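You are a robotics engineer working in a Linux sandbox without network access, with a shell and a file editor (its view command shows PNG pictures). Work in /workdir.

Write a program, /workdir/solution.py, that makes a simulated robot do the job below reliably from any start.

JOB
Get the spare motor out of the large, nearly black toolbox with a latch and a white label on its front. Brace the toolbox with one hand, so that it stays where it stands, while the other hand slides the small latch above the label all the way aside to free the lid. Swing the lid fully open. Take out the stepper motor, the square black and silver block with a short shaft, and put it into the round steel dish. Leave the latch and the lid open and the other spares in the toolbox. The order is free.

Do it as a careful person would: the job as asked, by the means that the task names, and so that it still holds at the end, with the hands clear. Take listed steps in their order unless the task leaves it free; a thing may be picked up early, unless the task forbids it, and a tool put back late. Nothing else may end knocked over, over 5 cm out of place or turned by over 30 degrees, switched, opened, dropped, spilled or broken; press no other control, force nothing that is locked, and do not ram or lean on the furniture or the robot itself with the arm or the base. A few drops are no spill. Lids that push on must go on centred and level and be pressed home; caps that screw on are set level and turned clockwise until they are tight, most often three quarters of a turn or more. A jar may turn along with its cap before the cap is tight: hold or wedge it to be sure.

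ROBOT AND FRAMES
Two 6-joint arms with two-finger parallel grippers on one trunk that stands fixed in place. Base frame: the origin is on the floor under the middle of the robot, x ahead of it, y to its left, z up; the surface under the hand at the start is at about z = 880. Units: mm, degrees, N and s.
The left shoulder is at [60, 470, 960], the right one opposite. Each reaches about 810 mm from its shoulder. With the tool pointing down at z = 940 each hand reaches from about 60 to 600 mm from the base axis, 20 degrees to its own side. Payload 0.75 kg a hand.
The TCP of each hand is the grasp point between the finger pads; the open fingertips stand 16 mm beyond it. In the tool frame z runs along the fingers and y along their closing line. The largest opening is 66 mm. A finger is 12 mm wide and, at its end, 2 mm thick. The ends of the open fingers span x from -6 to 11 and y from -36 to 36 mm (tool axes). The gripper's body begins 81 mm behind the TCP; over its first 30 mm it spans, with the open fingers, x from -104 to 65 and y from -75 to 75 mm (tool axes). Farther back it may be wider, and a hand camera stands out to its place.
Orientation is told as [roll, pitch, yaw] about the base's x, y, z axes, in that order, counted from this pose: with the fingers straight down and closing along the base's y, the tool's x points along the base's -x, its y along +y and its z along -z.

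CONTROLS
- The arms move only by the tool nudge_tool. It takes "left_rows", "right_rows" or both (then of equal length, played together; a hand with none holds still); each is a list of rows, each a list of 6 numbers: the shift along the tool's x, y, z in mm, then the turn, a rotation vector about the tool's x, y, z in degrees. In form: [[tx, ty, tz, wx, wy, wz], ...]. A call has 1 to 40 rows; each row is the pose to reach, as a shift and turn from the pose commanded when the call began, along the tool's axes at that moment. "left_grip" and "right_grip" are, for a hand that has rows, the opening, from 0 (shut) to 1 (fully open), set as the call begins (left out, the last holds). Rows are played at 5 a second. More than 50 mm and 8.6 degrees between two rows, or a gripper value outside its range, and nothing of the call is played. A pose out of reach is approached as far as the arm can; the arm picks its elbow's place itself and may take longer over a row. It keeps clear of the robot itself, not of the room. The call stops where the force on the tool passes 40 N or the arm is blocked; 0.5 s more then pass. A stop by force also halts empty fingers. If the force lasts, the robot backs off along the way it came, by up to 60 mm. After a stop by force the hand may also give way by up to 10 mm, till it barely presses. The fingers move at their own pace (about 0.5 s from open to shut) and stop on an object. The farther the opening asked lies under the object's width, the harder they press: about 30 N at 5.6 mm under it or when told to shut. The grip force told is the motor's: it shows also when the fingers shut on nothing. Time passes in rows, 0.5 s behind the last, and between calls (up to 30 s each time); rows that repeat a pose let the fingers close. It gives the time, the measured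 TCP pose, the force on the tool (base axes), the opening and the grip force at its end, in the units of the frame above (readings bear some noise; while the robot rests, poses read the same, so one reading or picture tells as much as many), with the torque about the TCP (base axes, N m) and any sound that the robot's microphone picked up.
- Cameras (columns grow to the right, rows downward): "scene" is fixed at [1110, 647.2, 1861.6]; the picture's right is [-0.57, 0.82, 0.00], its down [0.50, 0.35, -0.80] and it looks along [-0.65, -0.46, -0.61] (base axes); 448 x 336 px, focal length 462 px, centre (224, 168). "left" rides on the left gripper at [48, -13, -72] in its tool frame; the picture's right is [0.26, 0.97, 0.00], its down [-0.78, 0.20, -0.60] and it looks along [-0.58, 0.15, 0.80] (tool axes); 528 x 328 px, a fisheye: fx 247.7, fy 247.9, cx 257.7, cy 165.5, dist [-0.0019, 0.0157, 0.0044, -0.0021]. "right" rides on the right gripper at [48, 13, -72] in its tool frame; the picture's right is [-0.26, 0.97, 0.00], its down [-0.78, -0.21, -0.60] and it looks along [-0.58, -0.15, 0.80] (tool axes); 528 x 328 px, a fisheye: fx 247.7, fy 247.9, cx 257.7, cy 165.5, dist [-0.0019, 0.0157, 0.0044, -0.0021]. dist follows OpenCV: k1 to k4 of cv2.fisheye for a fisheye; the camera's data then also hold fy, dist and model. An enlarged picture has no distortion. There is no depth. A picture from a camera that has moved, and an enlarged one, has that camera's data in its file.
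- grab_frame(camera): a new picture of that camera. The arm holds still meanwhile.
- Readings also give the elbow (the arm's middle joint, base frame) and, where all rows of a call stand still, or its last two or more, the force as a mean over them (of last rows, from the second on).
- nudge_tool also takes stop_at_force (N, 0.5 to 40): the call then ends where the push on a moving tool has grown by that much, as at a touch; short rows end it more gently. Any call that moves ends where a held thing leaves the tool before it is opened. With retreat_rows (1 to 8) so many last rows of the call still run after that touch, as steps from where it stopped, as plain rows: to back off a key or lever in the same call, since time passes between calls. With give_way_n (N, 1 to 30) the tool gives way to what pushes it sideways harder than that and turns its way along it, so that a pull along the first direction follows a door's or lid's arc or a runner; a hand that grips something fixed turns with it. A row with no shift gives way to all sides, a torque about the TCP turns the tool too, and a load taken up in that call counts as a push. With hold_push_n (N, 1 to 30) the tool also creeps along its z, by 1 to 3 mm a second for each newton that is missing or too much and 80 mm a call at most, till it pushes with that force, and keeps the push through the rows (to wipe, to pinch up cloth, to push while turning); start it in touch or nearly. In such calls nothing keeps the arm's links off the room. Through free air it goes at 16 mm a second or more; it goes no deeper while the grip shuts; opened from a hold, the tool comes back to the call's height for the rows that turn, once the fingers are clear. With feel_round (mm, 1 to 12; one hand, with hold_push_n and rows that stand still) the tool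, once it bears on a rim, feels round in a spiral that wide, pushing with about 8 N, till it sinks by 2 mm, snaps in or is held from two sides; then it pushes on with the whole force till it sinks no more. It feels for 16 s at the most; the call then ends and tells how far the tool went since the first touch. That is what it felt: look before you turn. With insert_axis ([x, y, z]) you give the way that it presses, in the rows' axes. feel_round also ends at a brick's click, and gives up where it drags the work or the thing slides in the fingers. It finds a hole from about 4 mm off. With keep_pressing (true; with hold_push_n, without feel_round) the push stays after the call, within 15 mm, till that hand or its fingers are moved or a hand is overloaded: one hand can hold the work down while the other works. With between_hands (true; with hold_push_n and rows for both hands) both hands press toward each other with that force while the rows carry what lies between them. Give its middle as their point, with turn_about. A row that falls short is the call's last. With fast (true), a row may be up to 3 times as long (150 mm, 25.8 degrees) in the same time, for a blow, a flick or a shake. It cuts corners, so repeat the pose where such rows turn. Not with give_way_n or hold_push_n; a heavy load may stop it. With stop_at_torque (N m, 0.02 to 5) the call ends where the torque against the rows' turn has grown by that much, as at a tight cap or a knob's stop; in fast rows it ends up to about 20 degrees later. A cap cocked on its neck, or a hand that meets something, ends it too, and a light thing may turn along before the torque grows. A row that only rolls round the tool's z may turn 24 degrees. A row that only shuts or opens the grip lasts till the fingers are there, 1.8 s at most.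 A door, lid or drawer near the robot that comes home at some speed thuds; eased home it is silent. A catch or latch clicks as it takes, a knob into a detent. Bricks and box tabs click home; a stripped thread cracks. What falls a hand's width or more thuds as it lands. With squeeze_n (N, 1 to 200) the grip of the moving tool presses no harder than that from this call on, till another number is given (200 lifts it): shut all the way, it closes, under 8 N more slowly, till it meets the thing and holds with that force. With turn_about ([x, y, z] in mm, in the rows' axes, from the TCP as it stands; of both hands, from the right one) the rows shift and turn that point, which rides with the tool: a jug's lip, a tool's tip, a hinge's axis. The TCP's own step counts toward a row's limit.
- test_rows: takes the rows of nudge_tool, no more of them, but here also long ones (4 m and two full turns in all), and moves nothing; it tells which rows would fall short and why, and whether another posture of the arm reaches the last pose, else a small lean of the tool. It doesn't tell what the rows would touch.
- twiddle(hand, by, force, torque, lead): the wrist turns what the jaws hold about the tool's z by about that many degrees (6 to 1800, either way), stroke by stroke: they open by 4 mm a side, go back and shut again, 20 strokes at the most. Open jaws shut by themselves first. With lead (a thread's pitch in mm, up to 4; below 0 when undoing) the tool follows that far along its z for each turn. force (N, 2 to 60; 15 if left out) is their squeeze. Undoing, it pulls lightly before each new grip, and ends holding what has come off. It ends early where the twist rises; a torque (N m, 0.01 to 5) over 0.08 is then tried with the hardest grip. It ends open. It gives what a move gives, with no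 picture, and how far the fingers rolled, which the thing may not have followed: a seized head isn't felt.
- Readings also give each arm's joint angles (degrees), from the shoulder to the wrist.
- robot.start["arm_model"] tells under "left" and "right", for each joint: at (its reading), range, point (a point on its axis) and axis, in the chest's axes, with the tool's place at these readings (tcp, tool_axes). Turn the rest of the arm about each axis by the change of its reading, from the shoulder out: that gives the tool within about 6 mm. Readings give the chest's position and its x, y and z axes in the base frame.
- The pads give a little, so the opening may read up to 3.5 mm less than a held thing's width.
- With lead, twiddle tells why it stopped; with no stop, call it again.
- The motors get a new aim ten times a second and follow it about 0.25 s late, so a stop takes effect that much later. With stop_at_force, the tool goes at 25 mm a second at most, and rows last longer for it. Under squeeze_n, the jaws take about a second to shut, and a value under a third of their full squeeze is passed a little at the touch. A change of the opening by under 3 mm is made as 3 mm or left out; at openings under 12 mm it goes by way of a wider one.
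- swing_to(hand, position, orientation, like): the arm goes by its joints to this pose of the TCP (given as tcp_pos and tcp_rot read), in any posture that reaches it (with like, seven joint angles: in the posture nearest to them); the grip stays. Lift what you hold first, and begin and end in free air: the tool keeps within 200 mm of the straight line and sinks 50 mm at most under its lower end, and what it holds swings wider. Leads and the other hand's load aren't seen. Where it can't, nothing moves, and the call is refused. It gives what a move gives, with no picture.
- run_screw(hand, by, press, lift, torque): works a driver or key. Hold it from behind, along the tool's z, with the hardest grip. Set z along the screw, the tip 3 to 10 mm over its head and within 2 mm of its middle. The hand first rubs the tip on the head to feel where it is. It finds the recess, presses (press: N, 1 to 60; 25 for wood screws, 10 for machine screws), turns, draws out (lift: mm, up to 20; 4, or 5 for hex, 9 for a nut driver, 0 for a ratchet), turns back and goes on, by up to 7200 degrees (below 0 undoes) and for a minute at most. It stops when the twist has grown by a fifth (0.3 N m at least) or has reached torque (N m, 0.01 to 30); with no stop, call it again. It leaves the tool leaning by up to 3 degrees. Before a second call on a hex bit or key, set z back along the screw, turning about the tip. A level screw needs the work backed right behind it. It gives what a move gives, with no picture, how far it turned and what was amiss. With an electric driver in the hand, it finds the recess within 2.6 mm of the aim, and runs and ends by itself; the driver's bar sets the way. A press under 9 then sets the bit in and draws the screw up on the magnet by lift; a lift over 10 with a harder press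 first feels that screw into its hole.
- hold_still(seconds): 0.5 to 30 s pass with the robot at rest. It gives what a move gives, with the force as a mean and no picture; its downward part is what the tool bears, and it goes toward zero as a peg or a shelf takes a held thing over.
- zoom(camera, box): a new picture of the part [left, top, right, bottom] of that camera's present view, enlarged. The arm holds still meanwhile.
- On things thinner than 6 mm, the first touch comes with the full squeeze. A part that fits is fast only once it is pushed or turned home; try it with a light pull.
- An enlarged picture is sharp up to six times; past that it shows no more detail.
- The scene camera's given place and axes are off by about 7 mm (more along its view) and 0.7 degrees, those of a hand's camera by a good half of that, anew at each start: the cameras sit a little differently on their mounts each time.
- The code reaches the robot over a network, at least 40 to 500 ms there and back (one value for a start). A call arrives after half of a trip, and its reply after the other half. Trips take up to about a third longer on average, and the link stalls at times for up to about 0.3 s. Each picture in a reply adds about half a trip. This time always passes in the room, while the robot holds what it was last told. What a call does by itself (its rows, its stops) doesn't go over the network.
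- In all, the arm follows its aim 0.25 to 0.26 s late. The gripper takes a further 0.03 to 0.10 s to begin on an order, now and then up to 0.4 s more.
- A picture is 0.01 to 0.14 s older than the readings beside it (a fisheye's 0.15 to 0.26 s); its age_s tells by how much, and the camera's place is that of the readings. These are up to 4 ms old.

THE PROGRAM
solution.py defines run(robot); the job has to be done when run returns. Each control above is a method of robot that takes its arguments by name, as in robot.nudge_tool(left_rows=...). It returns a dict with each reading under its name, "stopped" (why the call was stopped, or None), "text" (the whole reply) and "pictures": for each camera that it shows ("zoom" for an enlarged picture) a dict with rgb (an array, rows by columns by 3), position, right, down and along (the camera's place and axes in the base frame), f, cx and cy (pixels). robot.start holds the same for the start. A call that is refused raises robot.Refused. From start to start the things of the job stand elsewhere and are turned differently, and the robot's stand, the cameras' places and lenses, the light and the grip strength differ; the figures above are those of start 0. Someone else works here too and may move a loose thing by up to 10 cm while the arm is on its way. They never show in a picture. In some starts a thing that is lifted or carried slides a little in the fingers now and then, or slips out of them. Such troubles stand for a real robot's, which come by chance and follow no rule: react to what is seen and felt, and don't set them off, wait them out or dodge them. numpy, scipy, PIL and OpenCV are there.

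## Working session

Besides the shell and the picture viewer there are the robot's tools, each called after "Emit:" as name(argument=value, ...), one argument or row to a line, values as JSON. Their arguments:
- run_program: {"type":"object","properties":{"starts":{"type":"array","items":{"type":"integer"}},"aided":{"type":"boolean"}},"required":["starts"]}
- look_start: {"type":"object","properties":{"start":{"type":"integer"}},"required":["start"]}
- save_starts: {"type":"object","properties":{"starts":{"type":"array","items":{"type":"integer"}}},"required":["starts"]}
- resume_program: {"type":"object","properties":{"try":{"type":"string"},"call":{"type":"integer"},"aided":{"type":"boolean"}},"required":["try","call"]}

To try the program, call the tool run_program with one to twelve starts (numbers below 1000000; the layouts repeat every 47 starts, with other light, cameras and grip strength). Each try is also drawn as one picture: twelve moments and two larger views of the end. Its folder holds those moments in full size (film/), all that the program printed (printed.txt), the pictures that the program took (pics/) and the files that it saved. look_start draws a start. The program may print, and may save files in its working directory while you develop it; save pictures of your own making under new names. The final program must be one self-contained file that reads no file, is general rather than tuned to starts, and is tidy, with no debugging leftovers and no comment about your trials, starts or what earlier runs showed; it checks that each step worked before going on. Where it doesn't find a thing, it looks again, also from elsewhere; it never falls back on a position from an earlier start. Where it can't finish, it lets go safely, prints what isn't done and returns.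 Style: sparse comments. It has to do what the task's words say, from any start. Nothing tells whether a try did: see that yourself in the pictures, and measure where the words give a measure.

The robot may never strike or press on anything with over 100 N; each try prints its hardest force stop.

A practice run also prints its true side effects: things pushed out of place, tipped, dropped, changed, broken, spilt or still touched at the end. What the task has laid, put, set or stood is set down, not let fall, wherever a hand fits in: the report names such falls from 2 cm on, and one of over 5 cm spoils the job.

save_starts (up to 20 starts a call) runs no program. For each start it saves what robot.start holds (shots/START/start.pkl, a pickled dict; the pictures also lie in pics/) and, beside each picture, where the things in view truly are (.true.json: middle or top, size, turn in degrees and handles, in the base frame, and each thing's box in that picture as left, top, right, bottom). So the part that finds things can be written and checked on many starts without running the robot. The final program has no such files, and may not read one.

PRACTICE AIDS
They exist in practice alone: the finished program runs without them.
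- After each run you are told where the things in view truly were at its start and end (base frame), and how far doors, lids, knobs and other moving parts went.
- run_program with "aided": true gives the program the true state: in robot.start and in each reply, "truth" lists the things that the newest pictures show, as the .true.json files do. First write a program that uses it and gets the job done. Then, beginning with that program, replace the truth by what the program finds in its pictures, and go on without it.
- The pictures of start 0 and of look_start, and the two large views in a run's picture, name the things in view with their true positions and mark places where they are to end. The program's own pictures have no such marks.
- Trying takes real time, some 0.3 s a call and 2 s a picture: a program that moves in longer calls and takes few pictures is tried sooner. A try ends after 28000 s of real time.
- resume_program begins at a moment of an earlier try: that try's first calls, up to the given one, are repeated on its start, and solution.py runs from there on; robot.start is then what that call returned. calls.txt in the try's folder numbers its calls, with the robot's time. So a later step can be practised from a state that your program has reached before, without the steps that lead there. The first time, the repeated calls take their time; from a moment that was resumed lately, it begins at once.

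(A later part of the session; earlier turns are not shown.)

```bash
cd /workdir && ls && wc -l src/*.py && cat ed.py build.sh final.sh
```

```text
__pycache__
ba.py
bl.py
braces0.pkl
braces1.pkl
braces2.pkl
braces3.pkl
braces4.pkl
build.sh
e1.py
e10.py
e11.py
e12.py
e13.py
e14.py
e15.py
e16.py
e17.py
e18.py
e19.py
e2.py
e20.py
e21.py
e3.py
e4.py
e5.py
e6.py
e7.py
e8.py
e9.py
ed.py
ex1.py
ex2.py
ex3.py
ex4.py
final.sh
final_v1.py
final_v2.py
fing.py
fix.pkl
fr.py
kept.py
kfit.py
lg.sh
lib0.py
ls.sh
lt.py
lv.sh
m.png
mont.py
mp.py
o1.txt
o2.txt
offc.py
offd.py
offe.py
offf.py
offg.py
offh.py
offl.py
offm.py
offm2.py
offp.py
offq.py
offs.py
p1.py
p2.py
pics
plans.pkl
plans0.pkl
rect.py
rim.py
runs
shots
sk.py
sol_old.py
solution.py
src
src_bak1
src_bak10
src_bak11
src_bak12
src_bak13
src_bak2
src_bak3
src_bak4
src_bak5
src_bak6
src_bak7
src_bak8
src_bak9
start0
summ.py
t1.py
t10.py
t11.py
t12.py
t13.py
t14.py
t15.py
t16.py
t17.py
t18.py
t19.py
t2.py
t20.py
t21.py
t22.py
t23.py
t24.py
t25.py
t26.py
t27.py
t28.py
t29.py
t3.py
t30.py
t31.py
t32.py
t33.py
t34.py
t35.py
t36.py
t37.py
t38.py
t39.py
t4.py
t40.py
t41.py
t42.py
t43.py
t44.py
t45.py
t46.py
t47.py
t48.py
t49.py
t5.py
t50.py
t51.py
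t52.py
t6.py
t60.py
t61.py
t62.py
t63.py
t64.py
t65.py
t66.py
t67.py
t68.py
t69.py
t7.py
t70.py
t71.py
t72.py
t73.py
t74.py
t8.py
t80.py
t81.py
t82.py
t83.py
t84.py
t85.py
t86.py
t87.py
t9.py
tab.py
top.py
truthlib.py
unused.py
v
   161 src/a_geom.py
   251 src/b_arm.py
   201 src/c_view.py
   162 src/d_hand.py
   224 src/e_things.py
   142 src/f_motor.py
   578 src/g_job.py
   396 src/h_fetch.py
    87 src/i_main.py
    34 src/x1.py
     9 src/x2.py
    28 src/y1.py
    34 src/y2.py
    14 src/y3.py
     9 src/y4.py
    21 src/y5.py
     5 src/y6.py
  2356 total
def sub(f,a,b,n=1):
    s=open(f).read();assert a in s,(f,a);open(f,'w').write(s.replace(a,b) if n==0 else s.replace(a,b,n))
def between(f,a,b,new):
    s=open(f).read();i=s.index(a);k=s.index(b,i) if b else len(s);open(f,'w').write(s[:i]+new+s[k:])
cd /workdir; cat src/[a-i]_*.py src/x1.py src/x2.py > solution.py
cd /workdir; cat src/[a-i]_*.py | grep -v '^ *if DEBUG' > solution.py
python3 -m py_compile solution.py && ! grep -n 'DEBUG\|truth\|pickle\| open(' solution.py; wc -l solution.py; md5sum solution.py
```

```bash
cd /workdir && cat src/d_hand.py
```

```text
# ---------------------------------------------------------------- hands

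TIP_X, TIP_Z = 3.75, 16.0
TIP = np.array([TIP_X, 0, TIP_Z])
HAND_PARTS = (((-22, -75, -103), (22, 75, -72)), ((-32, -75, -101), (32, 75, -88)), ((-110, -25, -140), (-35, 25, -96)),
              ((38, -23, -92), (65, 23, -72)), ((-35, -35, -215), (35, 35, -103)))
LINK_RADIUS, DROOP = 40.0, 4.5
PARKED = np.array([0, -19, 91, 0, 109, 0.0])


def finger_section(back, side, opening=OPEN):
    """Corners of a finger's cross-section, so far behind its tip."""
    low, high = -1.3 - 0.339 * back, 8.8 + 0.205 * back + 0.4 * min(max(back - 50, 0), 20)
    inner, outer = opening / 2 + 0.09 * back, opening / 2 + min(1.6 + 0.424 * back, 27)
    return np.array([[x, side * y, TIP_Z - back] for x, y in ((low, inner), (high, inner), (high, outer), (low, outer))])


def finger_outline():
    parts = []
    for side in (-1, 1):
        tip, base = finger_section(0, side), finger_section(24, side)
        parts += [edge(tip[0], base[0], -X, 14), edge(tip[0], tip[1], Z, 10), edge(tip[2], base[2], X, 14)]
    return np.concatenate(parts)


def finger_hulls(opening):
    return [np.r_[finger_section(a, side, opening), finger_section(b, side, opening)]
            for side in (-1, 1) for a, b in ((0, 50), (50, 70), (70, 80))]


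@functools.lru_cache(None)
def hand_points(opening):
    points = [finger_section(back, side, opening) for side in (-1, 1) for back in range(0, 89, 4)]
    for low, high in HAND_PARTS:
        lattice = grid(*(np.linspace(a, b, int((b - a) / 18) + 2) for a, b in zip(low, high)))
        points.append(lattice[((lattice == low) | (lattice == high)).any(1)])
    return np.concatenate(points)


class Hand(Arm):
    """An arm with its gripper's shape and its camera."""

    def __init__(self, robot, name):
        super().__init__(robot, name)
        self.lens = robot.start["pictures"][name]
        self.camera = self.mount = inv(self.reading) @ camera_pose(self.lens)
        self.calibration, self.cargo = 0.0, np.zeros((0, 3))
        free = np.zeros(self.lens["rgb"].shape[:2], np.uint8)
        free[1:-1, 20:-20] = 255
        for hull in finger_hulls(OPEN):
            between = np.concatenate([a + t * (hull - a) for a in hull for t in (0, 0.5)])
            cv2.fillConvexPoly(free, cv2.convexHull(pixel(self.lens, apply(inv(self.camera), between)).astype(np.int32)), 0)
        self.field = cv2.distanceTransform(free, cv2.DIST_L2, 3)

    def blocks(self, q=None):
        """The arm as obstacles."""
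        elbow, wrist, T = self.links(self.q if q is None else q)
        T, r = self.as_true(T), LINK_RADIUS
        reach = self.opening / 2
        parts = [block(T, low, high) for low, high in HAND_PARTS]
        parts += [block(T, (-14, -reach - 16, -20), (16, reach + 16, 16)), block(T, (-28, -reach - 27, -72), (31, reach + 27, -20))]
        for a, b in ((self.shoulder, elbow), (elbow, wrist)):
            along = unit(b - a)
            across = unit(np.cross(along, Z + 1e-3 * X))
            parts.append(block(pose(np.column_stack([along, across, np.cross(along, across)]), a), (-r, -r, -r), (310 + r, r, r)))
        return parts

    def clearance(self, q, obstacles, opening=None, behind=None):
        """Least distance from the obstacles and the table of the arm and its cargo, or of what lies behind the tips."""
        elbow, wrist, T = self.links(q)
        points = np.r_[hand_points(round(self.opening if opening is None else opening)), self.cargo]
        points = apply(self.as_true(T), points if behind is None else points[points[:, 2] < TIP_Z - behind])
        spine = elbow + np.linspace(0, 1, 9)[:, None] * (wrist - elbow)
        points, radius = np.r_[points, spine], np.r_[np.zeros(len(points)), np.full(len(spine), LINK_RADIUS)]
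        return (np.minimum(distances(points, obstacles), points[:, 2] - TABLE) - radius).min()

    def room(self, poses, obstacles, opening=None, behind=None):
        return min(self.clearance(self.posture(T), obstacles, opening, behind) for T in poses)

    def swing(self, a, b, pace):
        """Joint positions from a to b, eased at both ends."""
        far = sum(gap(self.fk(a + t * (b - a)), self.fk(a + (t + 0.25) * (b - a)))[0] for t in (0, 0.25, 0.5, 0.75))
        n = int(1.5 * max(far, 6 * np.abs(b - a).max()) / pace) + 2
        return [a + (b - a) * t * t * (3 - 2 * t) for t in np.arange(1, n + 1) / n]

    def routes(self, start, goal):
        """Lists of postures to go by: none, raised ones, the parked one, and last some drawn by lot."""
        up, lot = np.array([0, -1, 0.25, 0, 0, 0]), np.random.default_rng(0)
        for a, b in sorted(itertools.product((0, 12, 25, 45), repeat=2), key=sum):
            yield [start + a * up] * (a > 0) + [goal + b * up] * (b > 0)
        for a in (12, 25):
            yield [start + a * up, PARKED, goal + a * up]
        for _ in range(25):
            yield [np.clip(q + lot.uniform((-15, -45, -15, 0, -20, 0), (15, 0, 25, 0, 20, 0)), JOINT_LOW + 20, JOINT_HIGH - 5) for q in (start, goal)]

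    def travel(self, goal, obstacles, pace=40.0):
        """Go to a posture through free air. Near its ends, a path need only have about as much room as they have."""
        ends = [(self.clearance(q, obstacles), self.fk(q)[:3, 3]) for q in (self.q, goal)]
        best, to_beat = None, 10
        for k, route in enumerate(self.routes(self.q, goal)):
            stops = [self.q, *route, goal]
            path = [q for a, b in zip(stops, stops[1:]) for q in self.swing(a, b, pace)]
            rooms, tips = np.array([self.clearance(q, obstacles) for q in path]), np.array([self.fk(q)[:3, 3] for q in path])
            needed = np.min([room - 2 + 0.2 * np.linalg.norm(tips - tip, axis=1) for room, tip in ends], 0)
            room = (rooms + np.maximum(0, 18 - needed))[rooms < needed].min(initial=50)
            if room > to_beat:
                best, to_beat = path, room + 4
            if to_beat > (48 if k < 17 else 22):
                break
        if best is None:
            raise NoWay(f"the {self.name} hand finds no free way")
        self.drive(best)

    def hide_from(self, view):
        for frame, half in self.blocks():
            points = apply(inv(frame), corners(-half, half))
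            if (apply(inv(view.camera), points)[:, 2] > 20).all():
                view.hide(points)

    def sees(self, tool, points):
        """How far inside the camera's free field, in pixels, the points lie with the tool at this pose."""
        uv = pixel(self.lens, apply(inv(tool @ self.camera), points))
        u, v = np.clip(uv, 0, np.array(self.field.shape[::-1]) - 1).astype(int).T
        return self.field[v, u].min(0)

    def look(self, points, margin=0.15, hide=True):
        """An enlarged picture of these points."""
        uv = pixel(self.lens, apply(inv(self.tool @ self.camera), points))
        size = np.array(self.lens["rgb"].shape[1::-1])
        middle, half = (uv.max(0) + uv.min(0)) / 2, np.maximum(np.ptp(uv, axis=0) * (0.5 + margin), 44)
        low = np.clip(middle - half, 0, size - 88)
        high = np.clip(middle + half, low + 88, size)
        reply = self.robot.zoom(camera=self.name, box=[float(v) for v in (*low, *high)])
        picture = reply["pictures"]["zoom"]
        self.reading = camera_pose(picture) @ inv(self.mount)
        self.q = self.ik(self.reading, self.q)
        view = View(picture, self.tool @ self.camera)
        for hull in (finger_hulls(self.width) + [self.cargo] * bool(len(self.cargo))) * hide:
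            view.hide(apply(self.tool, hull), 3 + view.f / 150)
        if DEBUG: keep(self, view, reply)
        return view

    def look_around(self):
        return self.look(apply(self.tool @ self.camera, [[-200, -70, 100], [200, 70, 100]]), 0)

    def calibrate(self):
        """Find where the camera sits on its mount from the open fingertips, seen against the table."""
        outline = finger_outline()
        view = self.look(apply(self.tool, outline[:, 0]), 0.2, hide=False)
        view.camera = self.camera
        uv, normal = view.normals(outline)
        guesses = grid(range(-10, 11), range(-10, 11), range(-10, 11, 2)) @ self.camera[:3, :3].T
        uv = view.project(outline[::2, 0] - guesses[:, None])
        step = view.sample(view.tone, uv + 4 * normal[::2]) - view.sample(view.tone, uv - 4 * normal[::2])
        start = np.r_[guesses[np.clip(step, -0.3, 0.6).sum(1).argmax()], 0, 0, 0]
        x, _, good = fit_edges(view, lambda x: moved(self.camera @ inv(nudged(self.camera, x)), outline),
                               start, [5, 5, 5, 0.35, 0.35, 0.35], (8, 4, 2), 0.3)
        if DEBUG: print('calib', self.name, x[:3].round(1), good.reshape(2, -1).mean(1))
        if good.reshape(2, -1).mean(1).min() > 0.85:
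            self.camera, self.calibrated = nudged(self.camera, x), True
```

```bash
cd /workdir && cat src/g_job.py
```

```text
# ---------------------------------------------------------------- the bench

BOX_LOOKOUTS = ((250, 270, 45), (200, 340, 30), (250, 230, 62), (330, 330, 50))  # camera x, y to its own side, azimuth
DISH_LOOKOUTS = ((220, 340, 0), (200, 230, 30), (330, 330, 50))


def tight(room, least, ample):
    return math.inf if room < least else 4 * max(0.0, (ample - room) / (ample - least)) ** 2


def least_costly(options, extra):
    """Of (cost, plan) pairs, the one whose cost and further cost, dearer to reckon, sum least."""
    best = (math.inf, None)
    for cost, plan in sorted(options, key=lambda option: option[0]):
        if cost >= best[0]:
            break
        best = min(best, (cost + extra(plan), plan), key=lambda option: option[0])
    return best


class Bench:
    """Both hands, and what is known of the things before them."""

    def __init__(self, robot):
        self.robot = robot
        self.hands = self.right, self.left = Hand(robot, "right"), Hand(robot, "left")
        self.right.partner, self.left.partner = self.left, self.right
        self.box = self.dish = self.table_edge = self.spots = None
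        self.lid, self.label, self.setbacks, self.views = 0.0, 0.0, 0, []
        self.chance = np.random.default_rng(0)
        self.retreat = None

    def box_blocks(self, hollow=False):
        if self.box is None:
            return []
        return [*(block(self.box, *part) for part in (*(WALLS if hollow else [BODY]), FITTINGS)), block(self.box @ lid_pose(self.lid), *LID)]

    def dish_blocks(self, hollow=False):
        if self.dish is None:
            return []
        r = DISH_RADIUS
        if hollow:
            return [block(self.dish @ pose(turn(a * Z)), (r - 8, -20, 0), (r, 20, DISH_HEIGHT)) for a in range(0, 360, 30)]
        return [block(self.dish @ pose(turn(a * Z)), (-r, -r / 2, 0), (r, r / 2, DISH_HEIGHT)) for a in (0, 45, 90, 135)]

    def around(self):
        return BACKDROP + self.dish_blocks()

    def obstacles(self, hand):
        return self.box_blocks() + self.around() + hand.partner.blocks()

    def shaken(self, options):
        """After setbacks the costs are shaken, so that another way gets its turn."""
        return [(cost + 0.7 * np.clip(self.setbacks - 1, 0, 4) * self.chance.random(), plan) for cost, plan in options]

    def cheapest(self, options, extra, what):
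        plan = least_costly(self.shaken(options), extra)[1]
        if plan is None:
            raise NoWay(f"found no way {what}")
        return plan

    def go(self, hand, target, opening=OPEN, pace=40.0):
        if not len(hand.cargo):
            hand.opening = opening
        goal = hand.posture(target)
        if goal is None:
            raise NoWay(f"the {hand.name} hand cannot reach")
        hand.travel(goal, self.obstacles(hand), pace)

    def withdraw(self):
        """Take a hand that is close to things out again, by the way noted for it."""
        if self.retreat:
            hand, poses = self.retreat
            self.retreat = None
            hand.move(*poses, pace=8, load=0)

    def park(self, hand):
        if not len(hand.cargo):
            hand.opening = OPEN
        if np.abs(hand.q - PARKED).max() > 5:
            hand.travel(PARKED, self.obstacles(hand))

    def look(self, hand, points, margin):
        view = hand.look(points, margin)
        hand.partner.hide_from(view)
        return view

    def scene_view(self):
        reply = self.robot.grab_frame(camera="scene")
        view = View(reply["pictures"]["scene"], camera_pose(reply["pictures"]["scene"]))
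        for hand in self.hands:
            hand.hide_from(view)
        if DEBUG: keep(None, view, reply)
        return view

    def anchor(self, hand, view, known, seen):
        """Take the hand's true pose from where it sees a thing whose pose is known."""
        tool = known @ inv(seen) @ hand.tool
        far, angle = gap(tool, hand.reading)
        if DEBUG: print('  anchor', hand.name, (tool - hand.tool)[:3, 3].round(1), rotvec(tool[:3, :3] @ hand.tool[:3, :3].T).round(1), round(far), round(angle))
        if far > 60 or angle > 14:
            raise Lost("a thing is no longer where it was")
        hand.locate(tool)
        view.camera = hand.tool @ hand.camera

    def fix_on_outline(self, hand, least=0.5):
        view = self.look(hand, apply(self.box, box_corners(self.lid)), 0.25)
        quality, seen = find_box(view, self.lid, near(self.box, 60, 10), yaw_of(self.box) + np.arange(-12, 13, 4))
        if DEBUG: print('  outline', round(quality, 2))
        if quality < least:
            raise Lost("the toolbox is not where it was")
        self.anchor(hand, view, self.box, seen)
        return view

    def fix_from_around(self, hand):
        """A side that is seen edge-on mirrors the table, so a poor fit of the outline is tried again from nearby."""
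        start, back = hand.tool, -heading(hand.bearing(self.box[:3, 3]))
        aside = np.cross(Z, back)
        for shift in (50 * back + 20 * Z, 70 * Z + 20 * back, *(80 * k * aside + 30 * (back + Z) for k in (1, -1))):
            with contextlib.suppress(Lost):
                return self.fix_on_outline(hand, 0.6)
            with contextlib.suppress(NoWay):
                self.go(hand, shifted(start, shift))
        return self.fix_on_outline(hand)

    def calibrate(self, hand):
        for change in (0, 22, -22):
            if not hand.calibrated:
                if change:
                    hand.travel(PARKED + (change, 0, 0, 0, 0, 0), self.obstacles(hand))
                hand.calibrate()

    # ---- finding the toolbox and the dish

    def look_out(self, x, y, azimuth):
        for hand in self.hands:
            hand.locate(hand.reading)
            self.go(hand, placed(aimed(azimuth * hand.side, 62), hand.camera[:3, 3], (x, 30 - y * hand.side, 1300)))
        views = [(hand.look_around(), hand) for hand in self.hands]
        self.views += [view for view, _ in views]
        return views

    def sight_box(self, view, hand, lids):
        """The toolbox as one camera has it: the view, and for each lid angle the fit's quality, pose and evidence."""
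        if self.box is None or lids == [0]:
            places, yaws = BENCH[BENCH[:, 0] > 270], range(0, 180, 8)
        else:
            places, yaws = near(self.box, 150), yaw_of(self.box) + np.arange(-40, 41, 8)
        fits = [find_box(view, lid, places, yaws) for lid in lids]
        quality, box = max(fits, key=lambda fit: fit[0])
        if quality > 0.45 and hand:
            view = self.look(hand, apply(box, box_corners(max(lids))), 0.15)
            fits = [max(fit_box(view, box, lid), find_box(view, lid, near(box, 48), yaw_of(box) + np.arange(-8, 9, 8)),
                        key=lambda fit: fit[0]) for lid in lids]
        if DEBUG: print('  sight', hand and hand.name, [round(float(v[0]), 2) for v in fits], [round(box_evidence(view, v[1], l)) for v, l in zip(fits, lids) if v[0]], box is not None and (box[:3, 3].round().tolist(), round(yaw_of(box))))
        return view, {lid: (quality, box, box_evidence(view, box, lid) if quality else 0) for lid, (quality, box) in zip(lids, fits)}

    def settle_box(self, sightings, lids):
        lid = max(lids, key=lambda lid: sum(max(fits[lid][2], 0) for _, fits in sightings) + {0: 25, LID_OPEN: 45}.get(lid, 0))
        quality, best, _ = max((fits[lid] for _, fits in sightings), key=lambda fit: fit[0])
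        if quality < 0.62:
            return False
        boxes, weights, label = [], [], 0.0
        for view, fits in sightings:
            quality, box, _ = fits[lid]
            if quality > 0.58 and gap(box, best)[0] < 80 and abs(wrap(yaw_of(box) - yaw_of(best), 180)) < 15:
                box = box if box[:3, 0] @ best[:3, 0] > 0 else box @ REVERSED
                label += label_evidence(view, box) - label_evidence(view, box @ REVERSED)
                boxes.append(levelled(view, box))
                weights.append(quality - 0.5)
        box = boxes[0]
        for k in range(1, len(boxes)):
            box = blend(box, boxes[k], weights[k] / sum(weights[:k + 1]))
        if DEBUG: print('  label', round(label, 1), len(boxes), 'lid', lid)
        self.box, self.lid, self.label = box @ REVERSED if lids == [0] and label < 0 else box, lid, abs(label)
        return True

    def find_front(self):
        """Face a long side of the toolbox, to tell by the label whether it is the front."""
        eyes = [((x / 120) ** 2 + ((abs(y) - 260) / 60) ** 2, apply(self.box, (x, y, 270)))
                for x, y in grid((-120, 0, 120), (-260, -200, 200, 260))]
        points = np.r_[corners(*BODY), grid(np.arange(-85, 86, 34), (-63, 67), [44])]
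        view = self.fix_from_around(self.take_viewpoint(apply(self.box, points), eyes)[0])
        label = label_evidence(view, self.box) - label_evidence(view, self.box @ REVERSED)
        if DEBUG: print('  front', round(label, 2))
        if abs(label) < 0.25:
            raise Lost("did not find the toolbox's label")
        self.box = self.box if label > 0 else self.box @ REVERSED

    def sight_dish(self, view, hand):
        quality, dish = find_dish(view, BENCH[distances(BENCH, self.box_blocks()) > 45])
        if quality > 0.3 and hand:
            view = self.look(hand, apply(dish, circle(DISH_RADIUS, DISH_HEIGHT, 8)[:, 0]), 0.5)
            view.hide(apply(self.box, corners(BODY[0], LID[1])))
            quality, dish = find_dish(view, near(dish, 40, 6))
        if DEBUG: print('  dish', hand and hand.name, round(quality, 2), dish is not None and dish[:3, 3].round())
        return quality, dish

    def settle_dish(self, sightings, least):
        quality, dish = max(sightings, key=lambda fit: fit[0])
        if quality > least:
            self.dish = flat_pose(*np.mean([d[:2, 3] for q, d in sightings if q > least - 0.1 and gap(d, dish)[0] < 70], 0), 0)
        return quality > least

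    def settle_edge(self):
        """Where the table begins in front of the robot."""
        xs, ys = np.arange(150, 330, 5), np.arange(-300, 400, 10)
        shares = [view.at(view.woody, grid(xs, ys, [TABLE]), 0).reshape(len(xs), -1).mean(1) for view in self.views]
        self.table_edge = np.median([xs[np.argmax(share >= 0.5 * share.max())] for share in shares])

    def survey(self, lids):
        """Find the toolbox, with its lid at one of these angles, and the dish. Any but the first angle is checked from all lookouts."""
        self.views, self.spots, sightings = [], None, []
        for k, lookout in enumerate(np.roll(BOX_LOOKOUTS, -(self.setbacks // 3), 0)):
            views = self.look_out(*lookout)
            sightings += [self.sight_box(view, hand, lids) for view, hand in views]
            found = self.settle_box(sightings, lids)
            if k == 0 and not (found and self.lid == lids[0]):
                sightings.append(self.sight_box(self.scene_view(), None, lids))
                found = self.settle_box(sightings, lids)
            if found and self.lid == lids[0]:
                break
        if not found:
            raise Failed("did not find the toolbox")
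        dishes = [self.sight_dish(view, hand) for view, hand in views]
        for lookout in DISH_LOOKOUTS:
            if self.settle_dish(dishes, 0.68):
                break
            dishes += [self.sight_dish(view, hand) for view, hand in self.look_out(*lookout)]
        else:
            if not self.settle_dish(dishes + [self.sight_dish(self.scene_view(), None)], 0.5):
                raise Failed("did not find the dish")
        self.settle_edge()
        if lids == [0] and self.label < 0.45 + 0.3 * self.setbacks:
            self.find_front()

    def take_viewpoint(self, points, eyes):
        """Bring a hand to where these points show, and give it and its pose; eyes are (cost, place of the camera)."""
        options = []
        for hand, (cost, eye) in itertools.product(self.hands, eyes):
            for aside, dip, roll in itertools.product((-40, 0, 40), (30, 45, 60, 75, 90), range(-135, 136, 45)):
                T = placed(aimed(hand.bearing(eye) + aside, dip, roll), hand.camera[:3, 3], eye)
                effort = hand.effort([T])
                if effort < math.inf:
                    options.append((cost + effort + tight(hand.sees(T, points), 2, 30) + (roll / 150) ** 2 + (aside / 80) ** 2, (hand, T)))
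        things = self.box_blocks() + self.around()
        hand, T = self.cheapest(options, lambda plan: tight(plan[0].room([plan[1]], things), 35, 70), "to get a view")
        self.park(hand.partner)
        self.go(hand, T)
        return hand, T


# ---------------------------------------------------------------- latch and lid

LATCH_LINE = np.array([0, -72.8, 85.0])
BRACE_FORCE, LEAST_COUNTER, OVERLOAD = 28.0, 5.0, 37.0
BRACE_STANCES = {(58, 0): 0.6, (66, 0): 0.0, (74, 0): 0.0,  # dip and roll: cost
                 **{(dip, roll): cost for dip, cost in ((12, 3.0), (20, 1.8), (28, 0.8), (32, 0.6), (36, 0.4), (45, 0.2)) for roll in (-90, 90)}}


def latch_tip(R):
    """The opening and the point of the tool to push the latch with. Fingers that lie along the front are kept close together."""
    opening = OPEN if R[1, 1] < 0.7 else 22.0
    return opening, np.array([-1.3, opening / 2, TIP_Z])


def lowest_tip(R):
    """The opening and the point of the tool to press with: both tips together, or the back of the lower one.
    The fingers' narrow sides are slippery."""
    if abs(R[2, 1]) < 0.1:
        return 0.0, TIP
    return OPEN, TIP - np.sign(R[2, 1]) * (OPEN / 2 + 1) * Y


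class Brace:
    """A hand that presses on the lid and meets a push along a direction."""

    def __init__(self, hand, tip, direction):
        self.hand, self.tip, self.direction, self.rest = hand, tip, direction, hand.q
        self.press, self.counter = BRACE_FORCE, LEAST_COUNTER

    def lean(self, part=1.0):
        """Only the soft joints push back; shoulder and elbow are stiff enough."""
        give = self.hand.give(self.rest, self.tip)
        self.hand.hold(self.rest, -part * (self.press * give @ Z + part * self.counter * give @ self.direction * (1, 0, 0, 1, 0, 1)))

    def bear_down(self):
        """Press harder in steps, and less hard after a force stop."""
        self.counter = LEAST_COUNTER
        while True:
            try:
                for part in (0.3, 0.6, 1):
                    self.lean(part)
                    self.rest = self.hand.q if part == 0.3 else self.rest
                break
            except Stopped:
                self.press -= 2
                if self.press < 12:
                    raise
        if DEBUG: print('   bear', round(self.press), round(self.hand.q[2]), self.hand.force, self.drift().round(1), true_box())
        self.rest = self.hand.q

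    def drift(self):
        return apply(self.hand.fk(self.hand.q), self.tip) - apply(self.hand.fk(self.rest), self.tip)

    def holds(self):
        drift = self.drift()
        return drift[2] > -4 and np.linalg.norm(drift) < 14

    def meet(self, push):
        """Push back and press harder as the push grows. A stretched arm is prone to force stops, and is moved less."""
        stretched = self.hand.q[2] < STRETCHED + 3
        yielded = max(0.0, self.drift() @ self.direction - 0.7) * (push > 0)
        counter = np.clip(0.7 * (push + yielded), LEAST_COUNTER, 10)
        if abs(counter - self.counter) > (3.5 if stretched else 2):
            if counter > self.counter and not stretched:
                self.press += np.clip(31 - np.linalg.norm(self.hand.force), 0, 4)
            self.counter = counter
            self.lean()


class Opener(Bench):
    def __init__(self, robot):
        super().__init__(robot)
        self.unlatched, self.lid_tries = False, 0

    def at(self, R, tool_point, box_point):
        return self.box @ placed(R, tool_point, box_point)

    def facing(self, R, box_point, distance, aside=0.0):
        """A pose that has this point of the toolbox in the camera's free field."""
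        return self.at(R, np.array([48 - 0.24 * distance, aside, distance - 72]), box_point)

    def fix_on_label(self, hand, margin=0.35):
        view = hand.look(apply(self.box, np.r_[LABEL, corners((-14, -74, 73), (40, -63, 96))]), margin)
        seen = find_label(view, self.box)
        if seen is None:
            raise Lost("the label is not where it was")
        self.anchor(hand, view, self.box, seen)
        return view

    # ---- latch

    def on_latch(self, R, x, out=0.0):
        return self.at(R, latch_tip(R)[1], LATCH_LINE + (x, -out, 0))

    def latch_poses(self, R):
        slant = max(0.0, R[1, 1])
        close = (150, 45) if latch_tip(R)[0] < OPEN else (145 + 32 * slant, 0)
        return [self.facing(R, (5, -63, 48), 215), self.facing(R, (12 - 9 * slant, -66, 60), *close),
                self.on_latch(R, -24, 6), self.on_latch(R, 27)]

    def brace_poses(self, stance, spot):
        R = aimed(*stance)
        on_lid = [self.at(R, lowest_tip(R)[1], spot + off) for off in (30 * Z - 30 * R[:, 2], 0, -12 * Z)]
        lookout = aimed(stance[0], np.clip(stance[1], 28, 42), stance[2] or -90)
        return [self.facing(lookout, (spot[0] / 3, 0, 70), 280, -140 * np.sign(lookout[2, 1])), *on_lid]

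    def brace_options(self, hand):
        options = []
        for x, y in itertools.product((-99, -87, -80, -72, -50, -25, 0, 25, 50, 72, 87, 99), (-36, -30, -22, 0, 25, 46)):
            spot = np.array([x, y, LID[1][2]])
            straight = hand.bearing(apply(self.box, spot)) - yaw_of(self.box)
            overhang = max(0.0, 290 - apply(self.box, spot)[0])
            for aside, (dip, roll) in itertools.product((-32, -16, 0, 16, 32), BRACE_STANCES):
                stance = (straight + aside, dip, roll)
                cost = (x / 74) ** 6 + ((y + 60) / (24 if x < 0 else 30)) ** 2 + (aside / 45) ** 2 + (overhang / 15) ** 2
                cost += BRACE_STANCES[dip, roll]
                options.append((cost + hand.effort(self.brace_poses(stance, spot)), (stance, spot)))
        return [option for option in options if option[0] < math.inf]

    def plan_brace(self, hand, R, options):
        helper = hand.partner
        busy = self.around() + [b for T in self.latch_poses(R) for b in hand.blocks(hand.posture(T))]

        def crowding(plan):
            poses, opening = self.brace_poses(*plan), lowest_tip(aimed(*plan[0]))[0]
            cost = 0.0
            for T, things, behind, least, ample in ((poses[2], busy, None, 18, 45), (poses[2], self.box_blocks(), 60, 5, 18)):
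                cost += tight(helper.room([T], things, opening, behind), least, ample) if cost < math.inf else 0
            return cost + (tight(helper.room(poses[:2], busy, OPEN), 18, 35) if cost < math.inf else 0)

        return least_costly(options, crowding)

    def plan_latch(self):
        braces = {hand: self.shaken(self.brace_options(hand)) for hand in self.hands}
        floor = {hand: min((cost for cost, _ in braces[hand]), default=math.inf) for hand in self.hands}
        options, chosen = [], {}
        for hand, azimuth, dip in itertools.product(self.hands, range(36, 87, 7), (12, 18, 25, 31, 37, 44)):
            cost = hand.effort(self.latch_poses(aimed(azimuth, dip))) + ((azimuth - 78) / 20) ** 2 + ((dip - 37) / 14) ** 2
            options.append((cost + floor[hand.partner], (hand, azimuth, dip)))

        def further(plan):
            hand, R = plan[0], aimed(*plan[1:])
            cost = tight(hand.room(self.latch_poses(R), self.around(), latch_tip(R)[0]), 6, 35)
            if cost == math.inf or len(chosen) >= 8 and any(chosen.values()):
                return math.inf
            more, chosen[plan] = self.plan_brace(hand, R, braces[hand.partner])
            return cost + more - floor[hand.partner]

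        plan = self.cheapest(options, further, "to the latch with the toolbox braced")
        return plan[0], aimed(*plan[1:]), *chosen[plan]

    def push_latch(self, hand, R, brace, offset, deeper):
        """Push the thumb ridge in short steps, harder as needed, until the latch is at its end; the bracing hand pushes back."""
        along, start, tip = self.box[:3, 0], offset - RIDGE_HALF, latch_tip(R)[1]
        hand.move(self.on_latch(R, start - 23, 16))
        hand.settle(self.on_latch(R, start - 21, 6), 2.0, 6)
        for back in (17, 13, 9):
            hand.move(self.on_latch(R, start - back, 5.5), pace=5)
        idle = hand.felt(tip, along)
        hand.move(self.on_latch(R, start - 6, 1 - deeper), pace=2, load=0)
        softness = 1000 * np.radians(hand.give(hand.q, tip) @ along) @ hand.levers(hand.q, tip) @ along
        step = np.clip(1.8 * softness, 1.1, 2.2)
        place, drift = apply(inv(self.box) @ hand.tool, tip), brace.drift()
        advance, push, sliding, stuck = 0.0, 0.0, [], 0
        if DEBUG: print('  latch start', place.round(1), round(idle, 1), round(softness, 2))

        def push_on(by, force):
            target, load = self.on_latch(R, place[0] + by, -deeper), hand.give(hand.q, tip) @ along * force
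            if hand.swivelling or force > 2:
                hand.swivel(tip, target, load)
            else:
                hand.move(target, pace=20, load=load)

        for _ in range(70):
            push_on(np.clip(2 * step - advance, 0.3, step), push + 0.3)
            before, place = place, apply(inv(self.box) @ hand.tool, tip)
            advance, push = place[0] - before[0], max(0.1, hand.felt(tip, along) - idle)
            if not brace.holds() or place[0] < start - 18 or hand.swivelling and np.abs(place - LATCH_LINE)[1:].max() > 5:
                break
            brace.meet(push)
            if DEBUG: print('   latch %.1f %.1f %.1f F%.1f r%.0f%s' % (*place, push, np.linalg.norm(hand.force), 'S' * hand.swivelling), 'brace %.1f %.1f %.1f' % tuple(brace.drift() @ self.box[:3, :3]), 'c%.1f p%.0f r%.0f' % (brace.counter, brace.press, np.linalg.norm(brace.hand.force)), true_box())
            stuck = stuck + 1 if advance < 0.4 * step else 0
            beyond = place[0] - max(0.0, (brace.drift() - drift) @ along) - (LATCH_TRAVEL - RIDGE_HALF)
            if not stuck and beyond > offset + 6 - LATCH_TRAVEL:
                sliding.append(push)
            rise = push - np.median(sliding or [math.inf])
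            home = stuck and beyond > -9 and rise > (5 if beyond < -2.5 else 2.5 if stuck == 1 else 1.2)
            home = home or push > 11 and (beyond > -1 and rise > 1.4 or beyond > 2.5)
            if home or beyond > 6 or push > 26 or hand.swivelling and np.linalg.norm(hand.force) > OVERLOAD:
                break
        for left in (0.6, 0.25):
            push_on(-1, push * left)
            brace.meet(push * left * (left > 0.5))

    def work_latch(self, hand, R, brace):
        """Push and look in turn, until the latch is seen at its end. After a slip the fingertip is set deeper."""
        offset = deeper = 0.0
        for pushes_left in range(6, -1, -1):
            before, offset = offset, latch_offset(self.fix_on_label(hand), self.box)
            if DEBUG: print('  offset', offset, true_box()); stage('latched')
            if offset > LATCH_TRAVEL - 0.6 or min(before, offset) > LATCH_TRAVEL - 2:
                return
            if not pushes_left:
                raise Failed("the latch is not all the way aside")
            try:
                self.push_latch(hand, R, brace, offset, deeper)
                deeper = min(deeper + 1, 2)
            except Stopped:
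                brace.press = min(brace.press - 1, BRACE_FORCE)
                brace.bear_down()
            x = apply(inv(self.box) @ hand.tool, latch_tip(R)[1])[0]
            hand.move(self.on_latch(R, x - 7, 4), self.on_latch(R, x - 14, 25), pace=6)
            if not brace.holds():
                raise Lost("the bracing hand slipped")
            brace.meet(0.0)
            hand.move(self.latch_poses(R)[1])

    def slide_latch(self):
        hand, R, stance, spot = self.plan_latch()
        helper = hand.partner
        if DEBUG: stage('latch'); print('latch', hand.name, describe(R), 'brace', np.round(stance), spot)
        far, close = self.latch_poses(R)[:2]
        self.go(helper, self.brace_poses(stance, spot)[0])
        self.go(hand, far, latch_tip(R)[0])
        self.fix_on_label(hand, 0.6)
        self.fix_from_around(helper)
        alike = [(cost, plan) for cost, plan in self.shaken(self.brace_options(helper)) if plan[0][2] == stance[2]]
        stance, spot = self.plan_brace(hand, R, alike)[1] or (stance, spot)
        if DEBUG: print('  brace', np.round(stance), spot)
        _, above, on_lid, _ = self.brace_poses(stance, spot)
        hand.move(close)
        if latch_offset(self.fix_on_label(hand), self.box) < LATCH_TRAVEL - 0.6:
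            opening, tip = lowest_tip(aimed(*stance))
            self.go(helper, above, opening, 25)
            aside = np.zeros(3)
            try:
                if not helper.touch_down(on_lid, 20):
                    raise Lost("the bracing hand did not meet the lid")
                brace, helper.pressing = Brace(helper, tip, self.box[:3, 0]), True
                brace.bear_down()
                self.work_latch(hand, R, brace)
            except Lost:
                aside = -18 * self.box[:3, 1]  # a finger beside the lid would catch its lip on the way up
                raise
            finally:
                helper.pressing = False
                with contextlib.suppress(Stopped):
                    helper.hold(helper.q)
                clear = shifted(helper.tool, aside + 2 * Z)
                helper.move(clear, shifted(clear, 12 * (Z - clear[:3, 2])), shifted(above, aside), pace=10)
                hand.move(far)
        self.unlatched = True
        self.park(helper)

    # ---- lid

    def under_lid(self, R, angle, lid_point):
        """A pose with the lower fingertip, by its corner nearest to the toolbox, at a point of the lid."""
        tip = np.array([TIP_X + 5 * np.clip(R[1, 0] / 0.15, -1, 1), -np.sign(R[2, 1]) * OPEN / 2, TIP_Z])
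        return self.at(R, tip, apply(lid_pose(angle), lid_point))

    def lid_poses(self, R, x):
        aside, label = -np.sign(R[2, 1]) * OPEN / 2, LABEL.mean(0)
        return [self.facing(R, label, 235, 1.6 * aside), self.facing(R, label, 180, 1.2 * aside), self.under_lid(R, 0, (x, -64, 82)),
                *(self.under_lid(R, angle, (x, -45, z)) for angle, z in ((22, 78), (60, 88), (LID_OPEN + 2, 88)))]

    def lip_lookout(self, hand, R, x):
        """Cost and pose of the place nearest to the lip from which the label still shows."""
        lip, things = self.lid_poses(R, x)[2], self.box_blocks() + self.around()
        shifts = grid(range(-30, 91, 10), range(-90, -29, 10), range(-20, 31, 10)) @ self.box[:3, :3].T
        margins = hand.sees(lip, apply(self.box, outline(LABEL, (5, 2, 5, 2))[:, 0]) - shifts[:, None])
        options = [(np.linalg.norm(shift) / 30 + tight(margin, 8, 26) / 4, shifted(lip, shift)) for shift, margin in zip(shifts, margins)]
        return least_costly(sorted(options, key=lambda option: option[0])[:25],
                            lambda T: math.inf if hand.effort([T]) == math.inf else tight(hand.room([T], things, OPEN), 14, 22) / 4)

    def plan_lid(self):
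        options = []
        for hand, azimuth, dip, roll, x in itertools.product(self.hands, range(34, 147, 8), (8, 14, 20, 26), (-90, 90), (-48, -60, -72)):
            R = aimed(azimuth, dip, roll)
            cost = hand.effort(self.lid_poses(R, x)) + ((azimuth - 90) / 30) ** 2 + ((dip - 18) / 10) ** 2 + ((x + 56) / 20) ** 2
            options.append((cost, (hand, R, x)))

        def further(plan):
            cost = tight(plan[0].room(self.lid_poses(*plan[1:])[:3], self.around(), OPEN), 8, 30)
            return cost + (0.4 * min(self.lip_lookout(*plan)[0], 5) if cost < math.inf else 0)

        return self.cheapest(options, further, "to the lid's lip")

    def open_lid(self):
        """Raise the lid by its lip, then reach under it and push it over to its stop."""
        hand, R, x = self.plan_lid()
        if DEBUG: stage('lid'); print('lid', hand.name, describe(R), x)
        far, close = self.lid_poses(R, x)[:2]
        self.park(hand.partner)
        self.go(hand, far)
        self.fix_on_label(hand, 0.6)
        hand.move(close)
        self.fix_on_label(hand)
        closest = self.lip_lookout(hand, R, x)[1]
        if closest is not None:
            hand.move(closest, pace=10)
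            with contextlib.suppress(Lost):
                self.fix_on_label(hand, 0.2)

        def at(angle, y, z):
            return self.under_lid(R, angle, (x, y, z))

        start, under = max(self.lid - 6, 0), -64 + 2 * min(self.lid_tries, 3)
        self.lid_tries += 1
        try:
            hand.move(at(start, -92, 82))
            if start < 20:
                hand.settle(at(start, -73, 82), pace=8)
                hand.settle(at(start, under, 82), pace=4)
                hand.move(*[at(angle, under, 90) for angle in np.arange(start, 25, 2)], pace=4, load=0)
                hand.move(at(24, -66, 76), pace=6)
                start = 22
            hand.move(at(start, -45, 78), pace=6)
            hand.move(*[at(angle, -45, 88) for angle in np.arange(start + 2, 90, 3)], pace=7)
            hand.move(*[at(angle, -45, 88) for angle in (90, 92, 94, LID_OPEN, LID_OPEN + 2)], pace=3, load=0)
            if DEBUG: print('   lid end', apply(inv(self.box @ lid_pose(96)) @ hand.tool @ inv(at(96, -45, 88)) @ self.box @ lid_pose(96), (x, -45, 88)).round(1))
            self.lid = LID_OPEN
        finally:
            hand.move(shifted(hand.tool, -20 * self.box[:3, 1]), shifted(hand.tool, -70 * self.box[:3, 1]), pace=10)
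```

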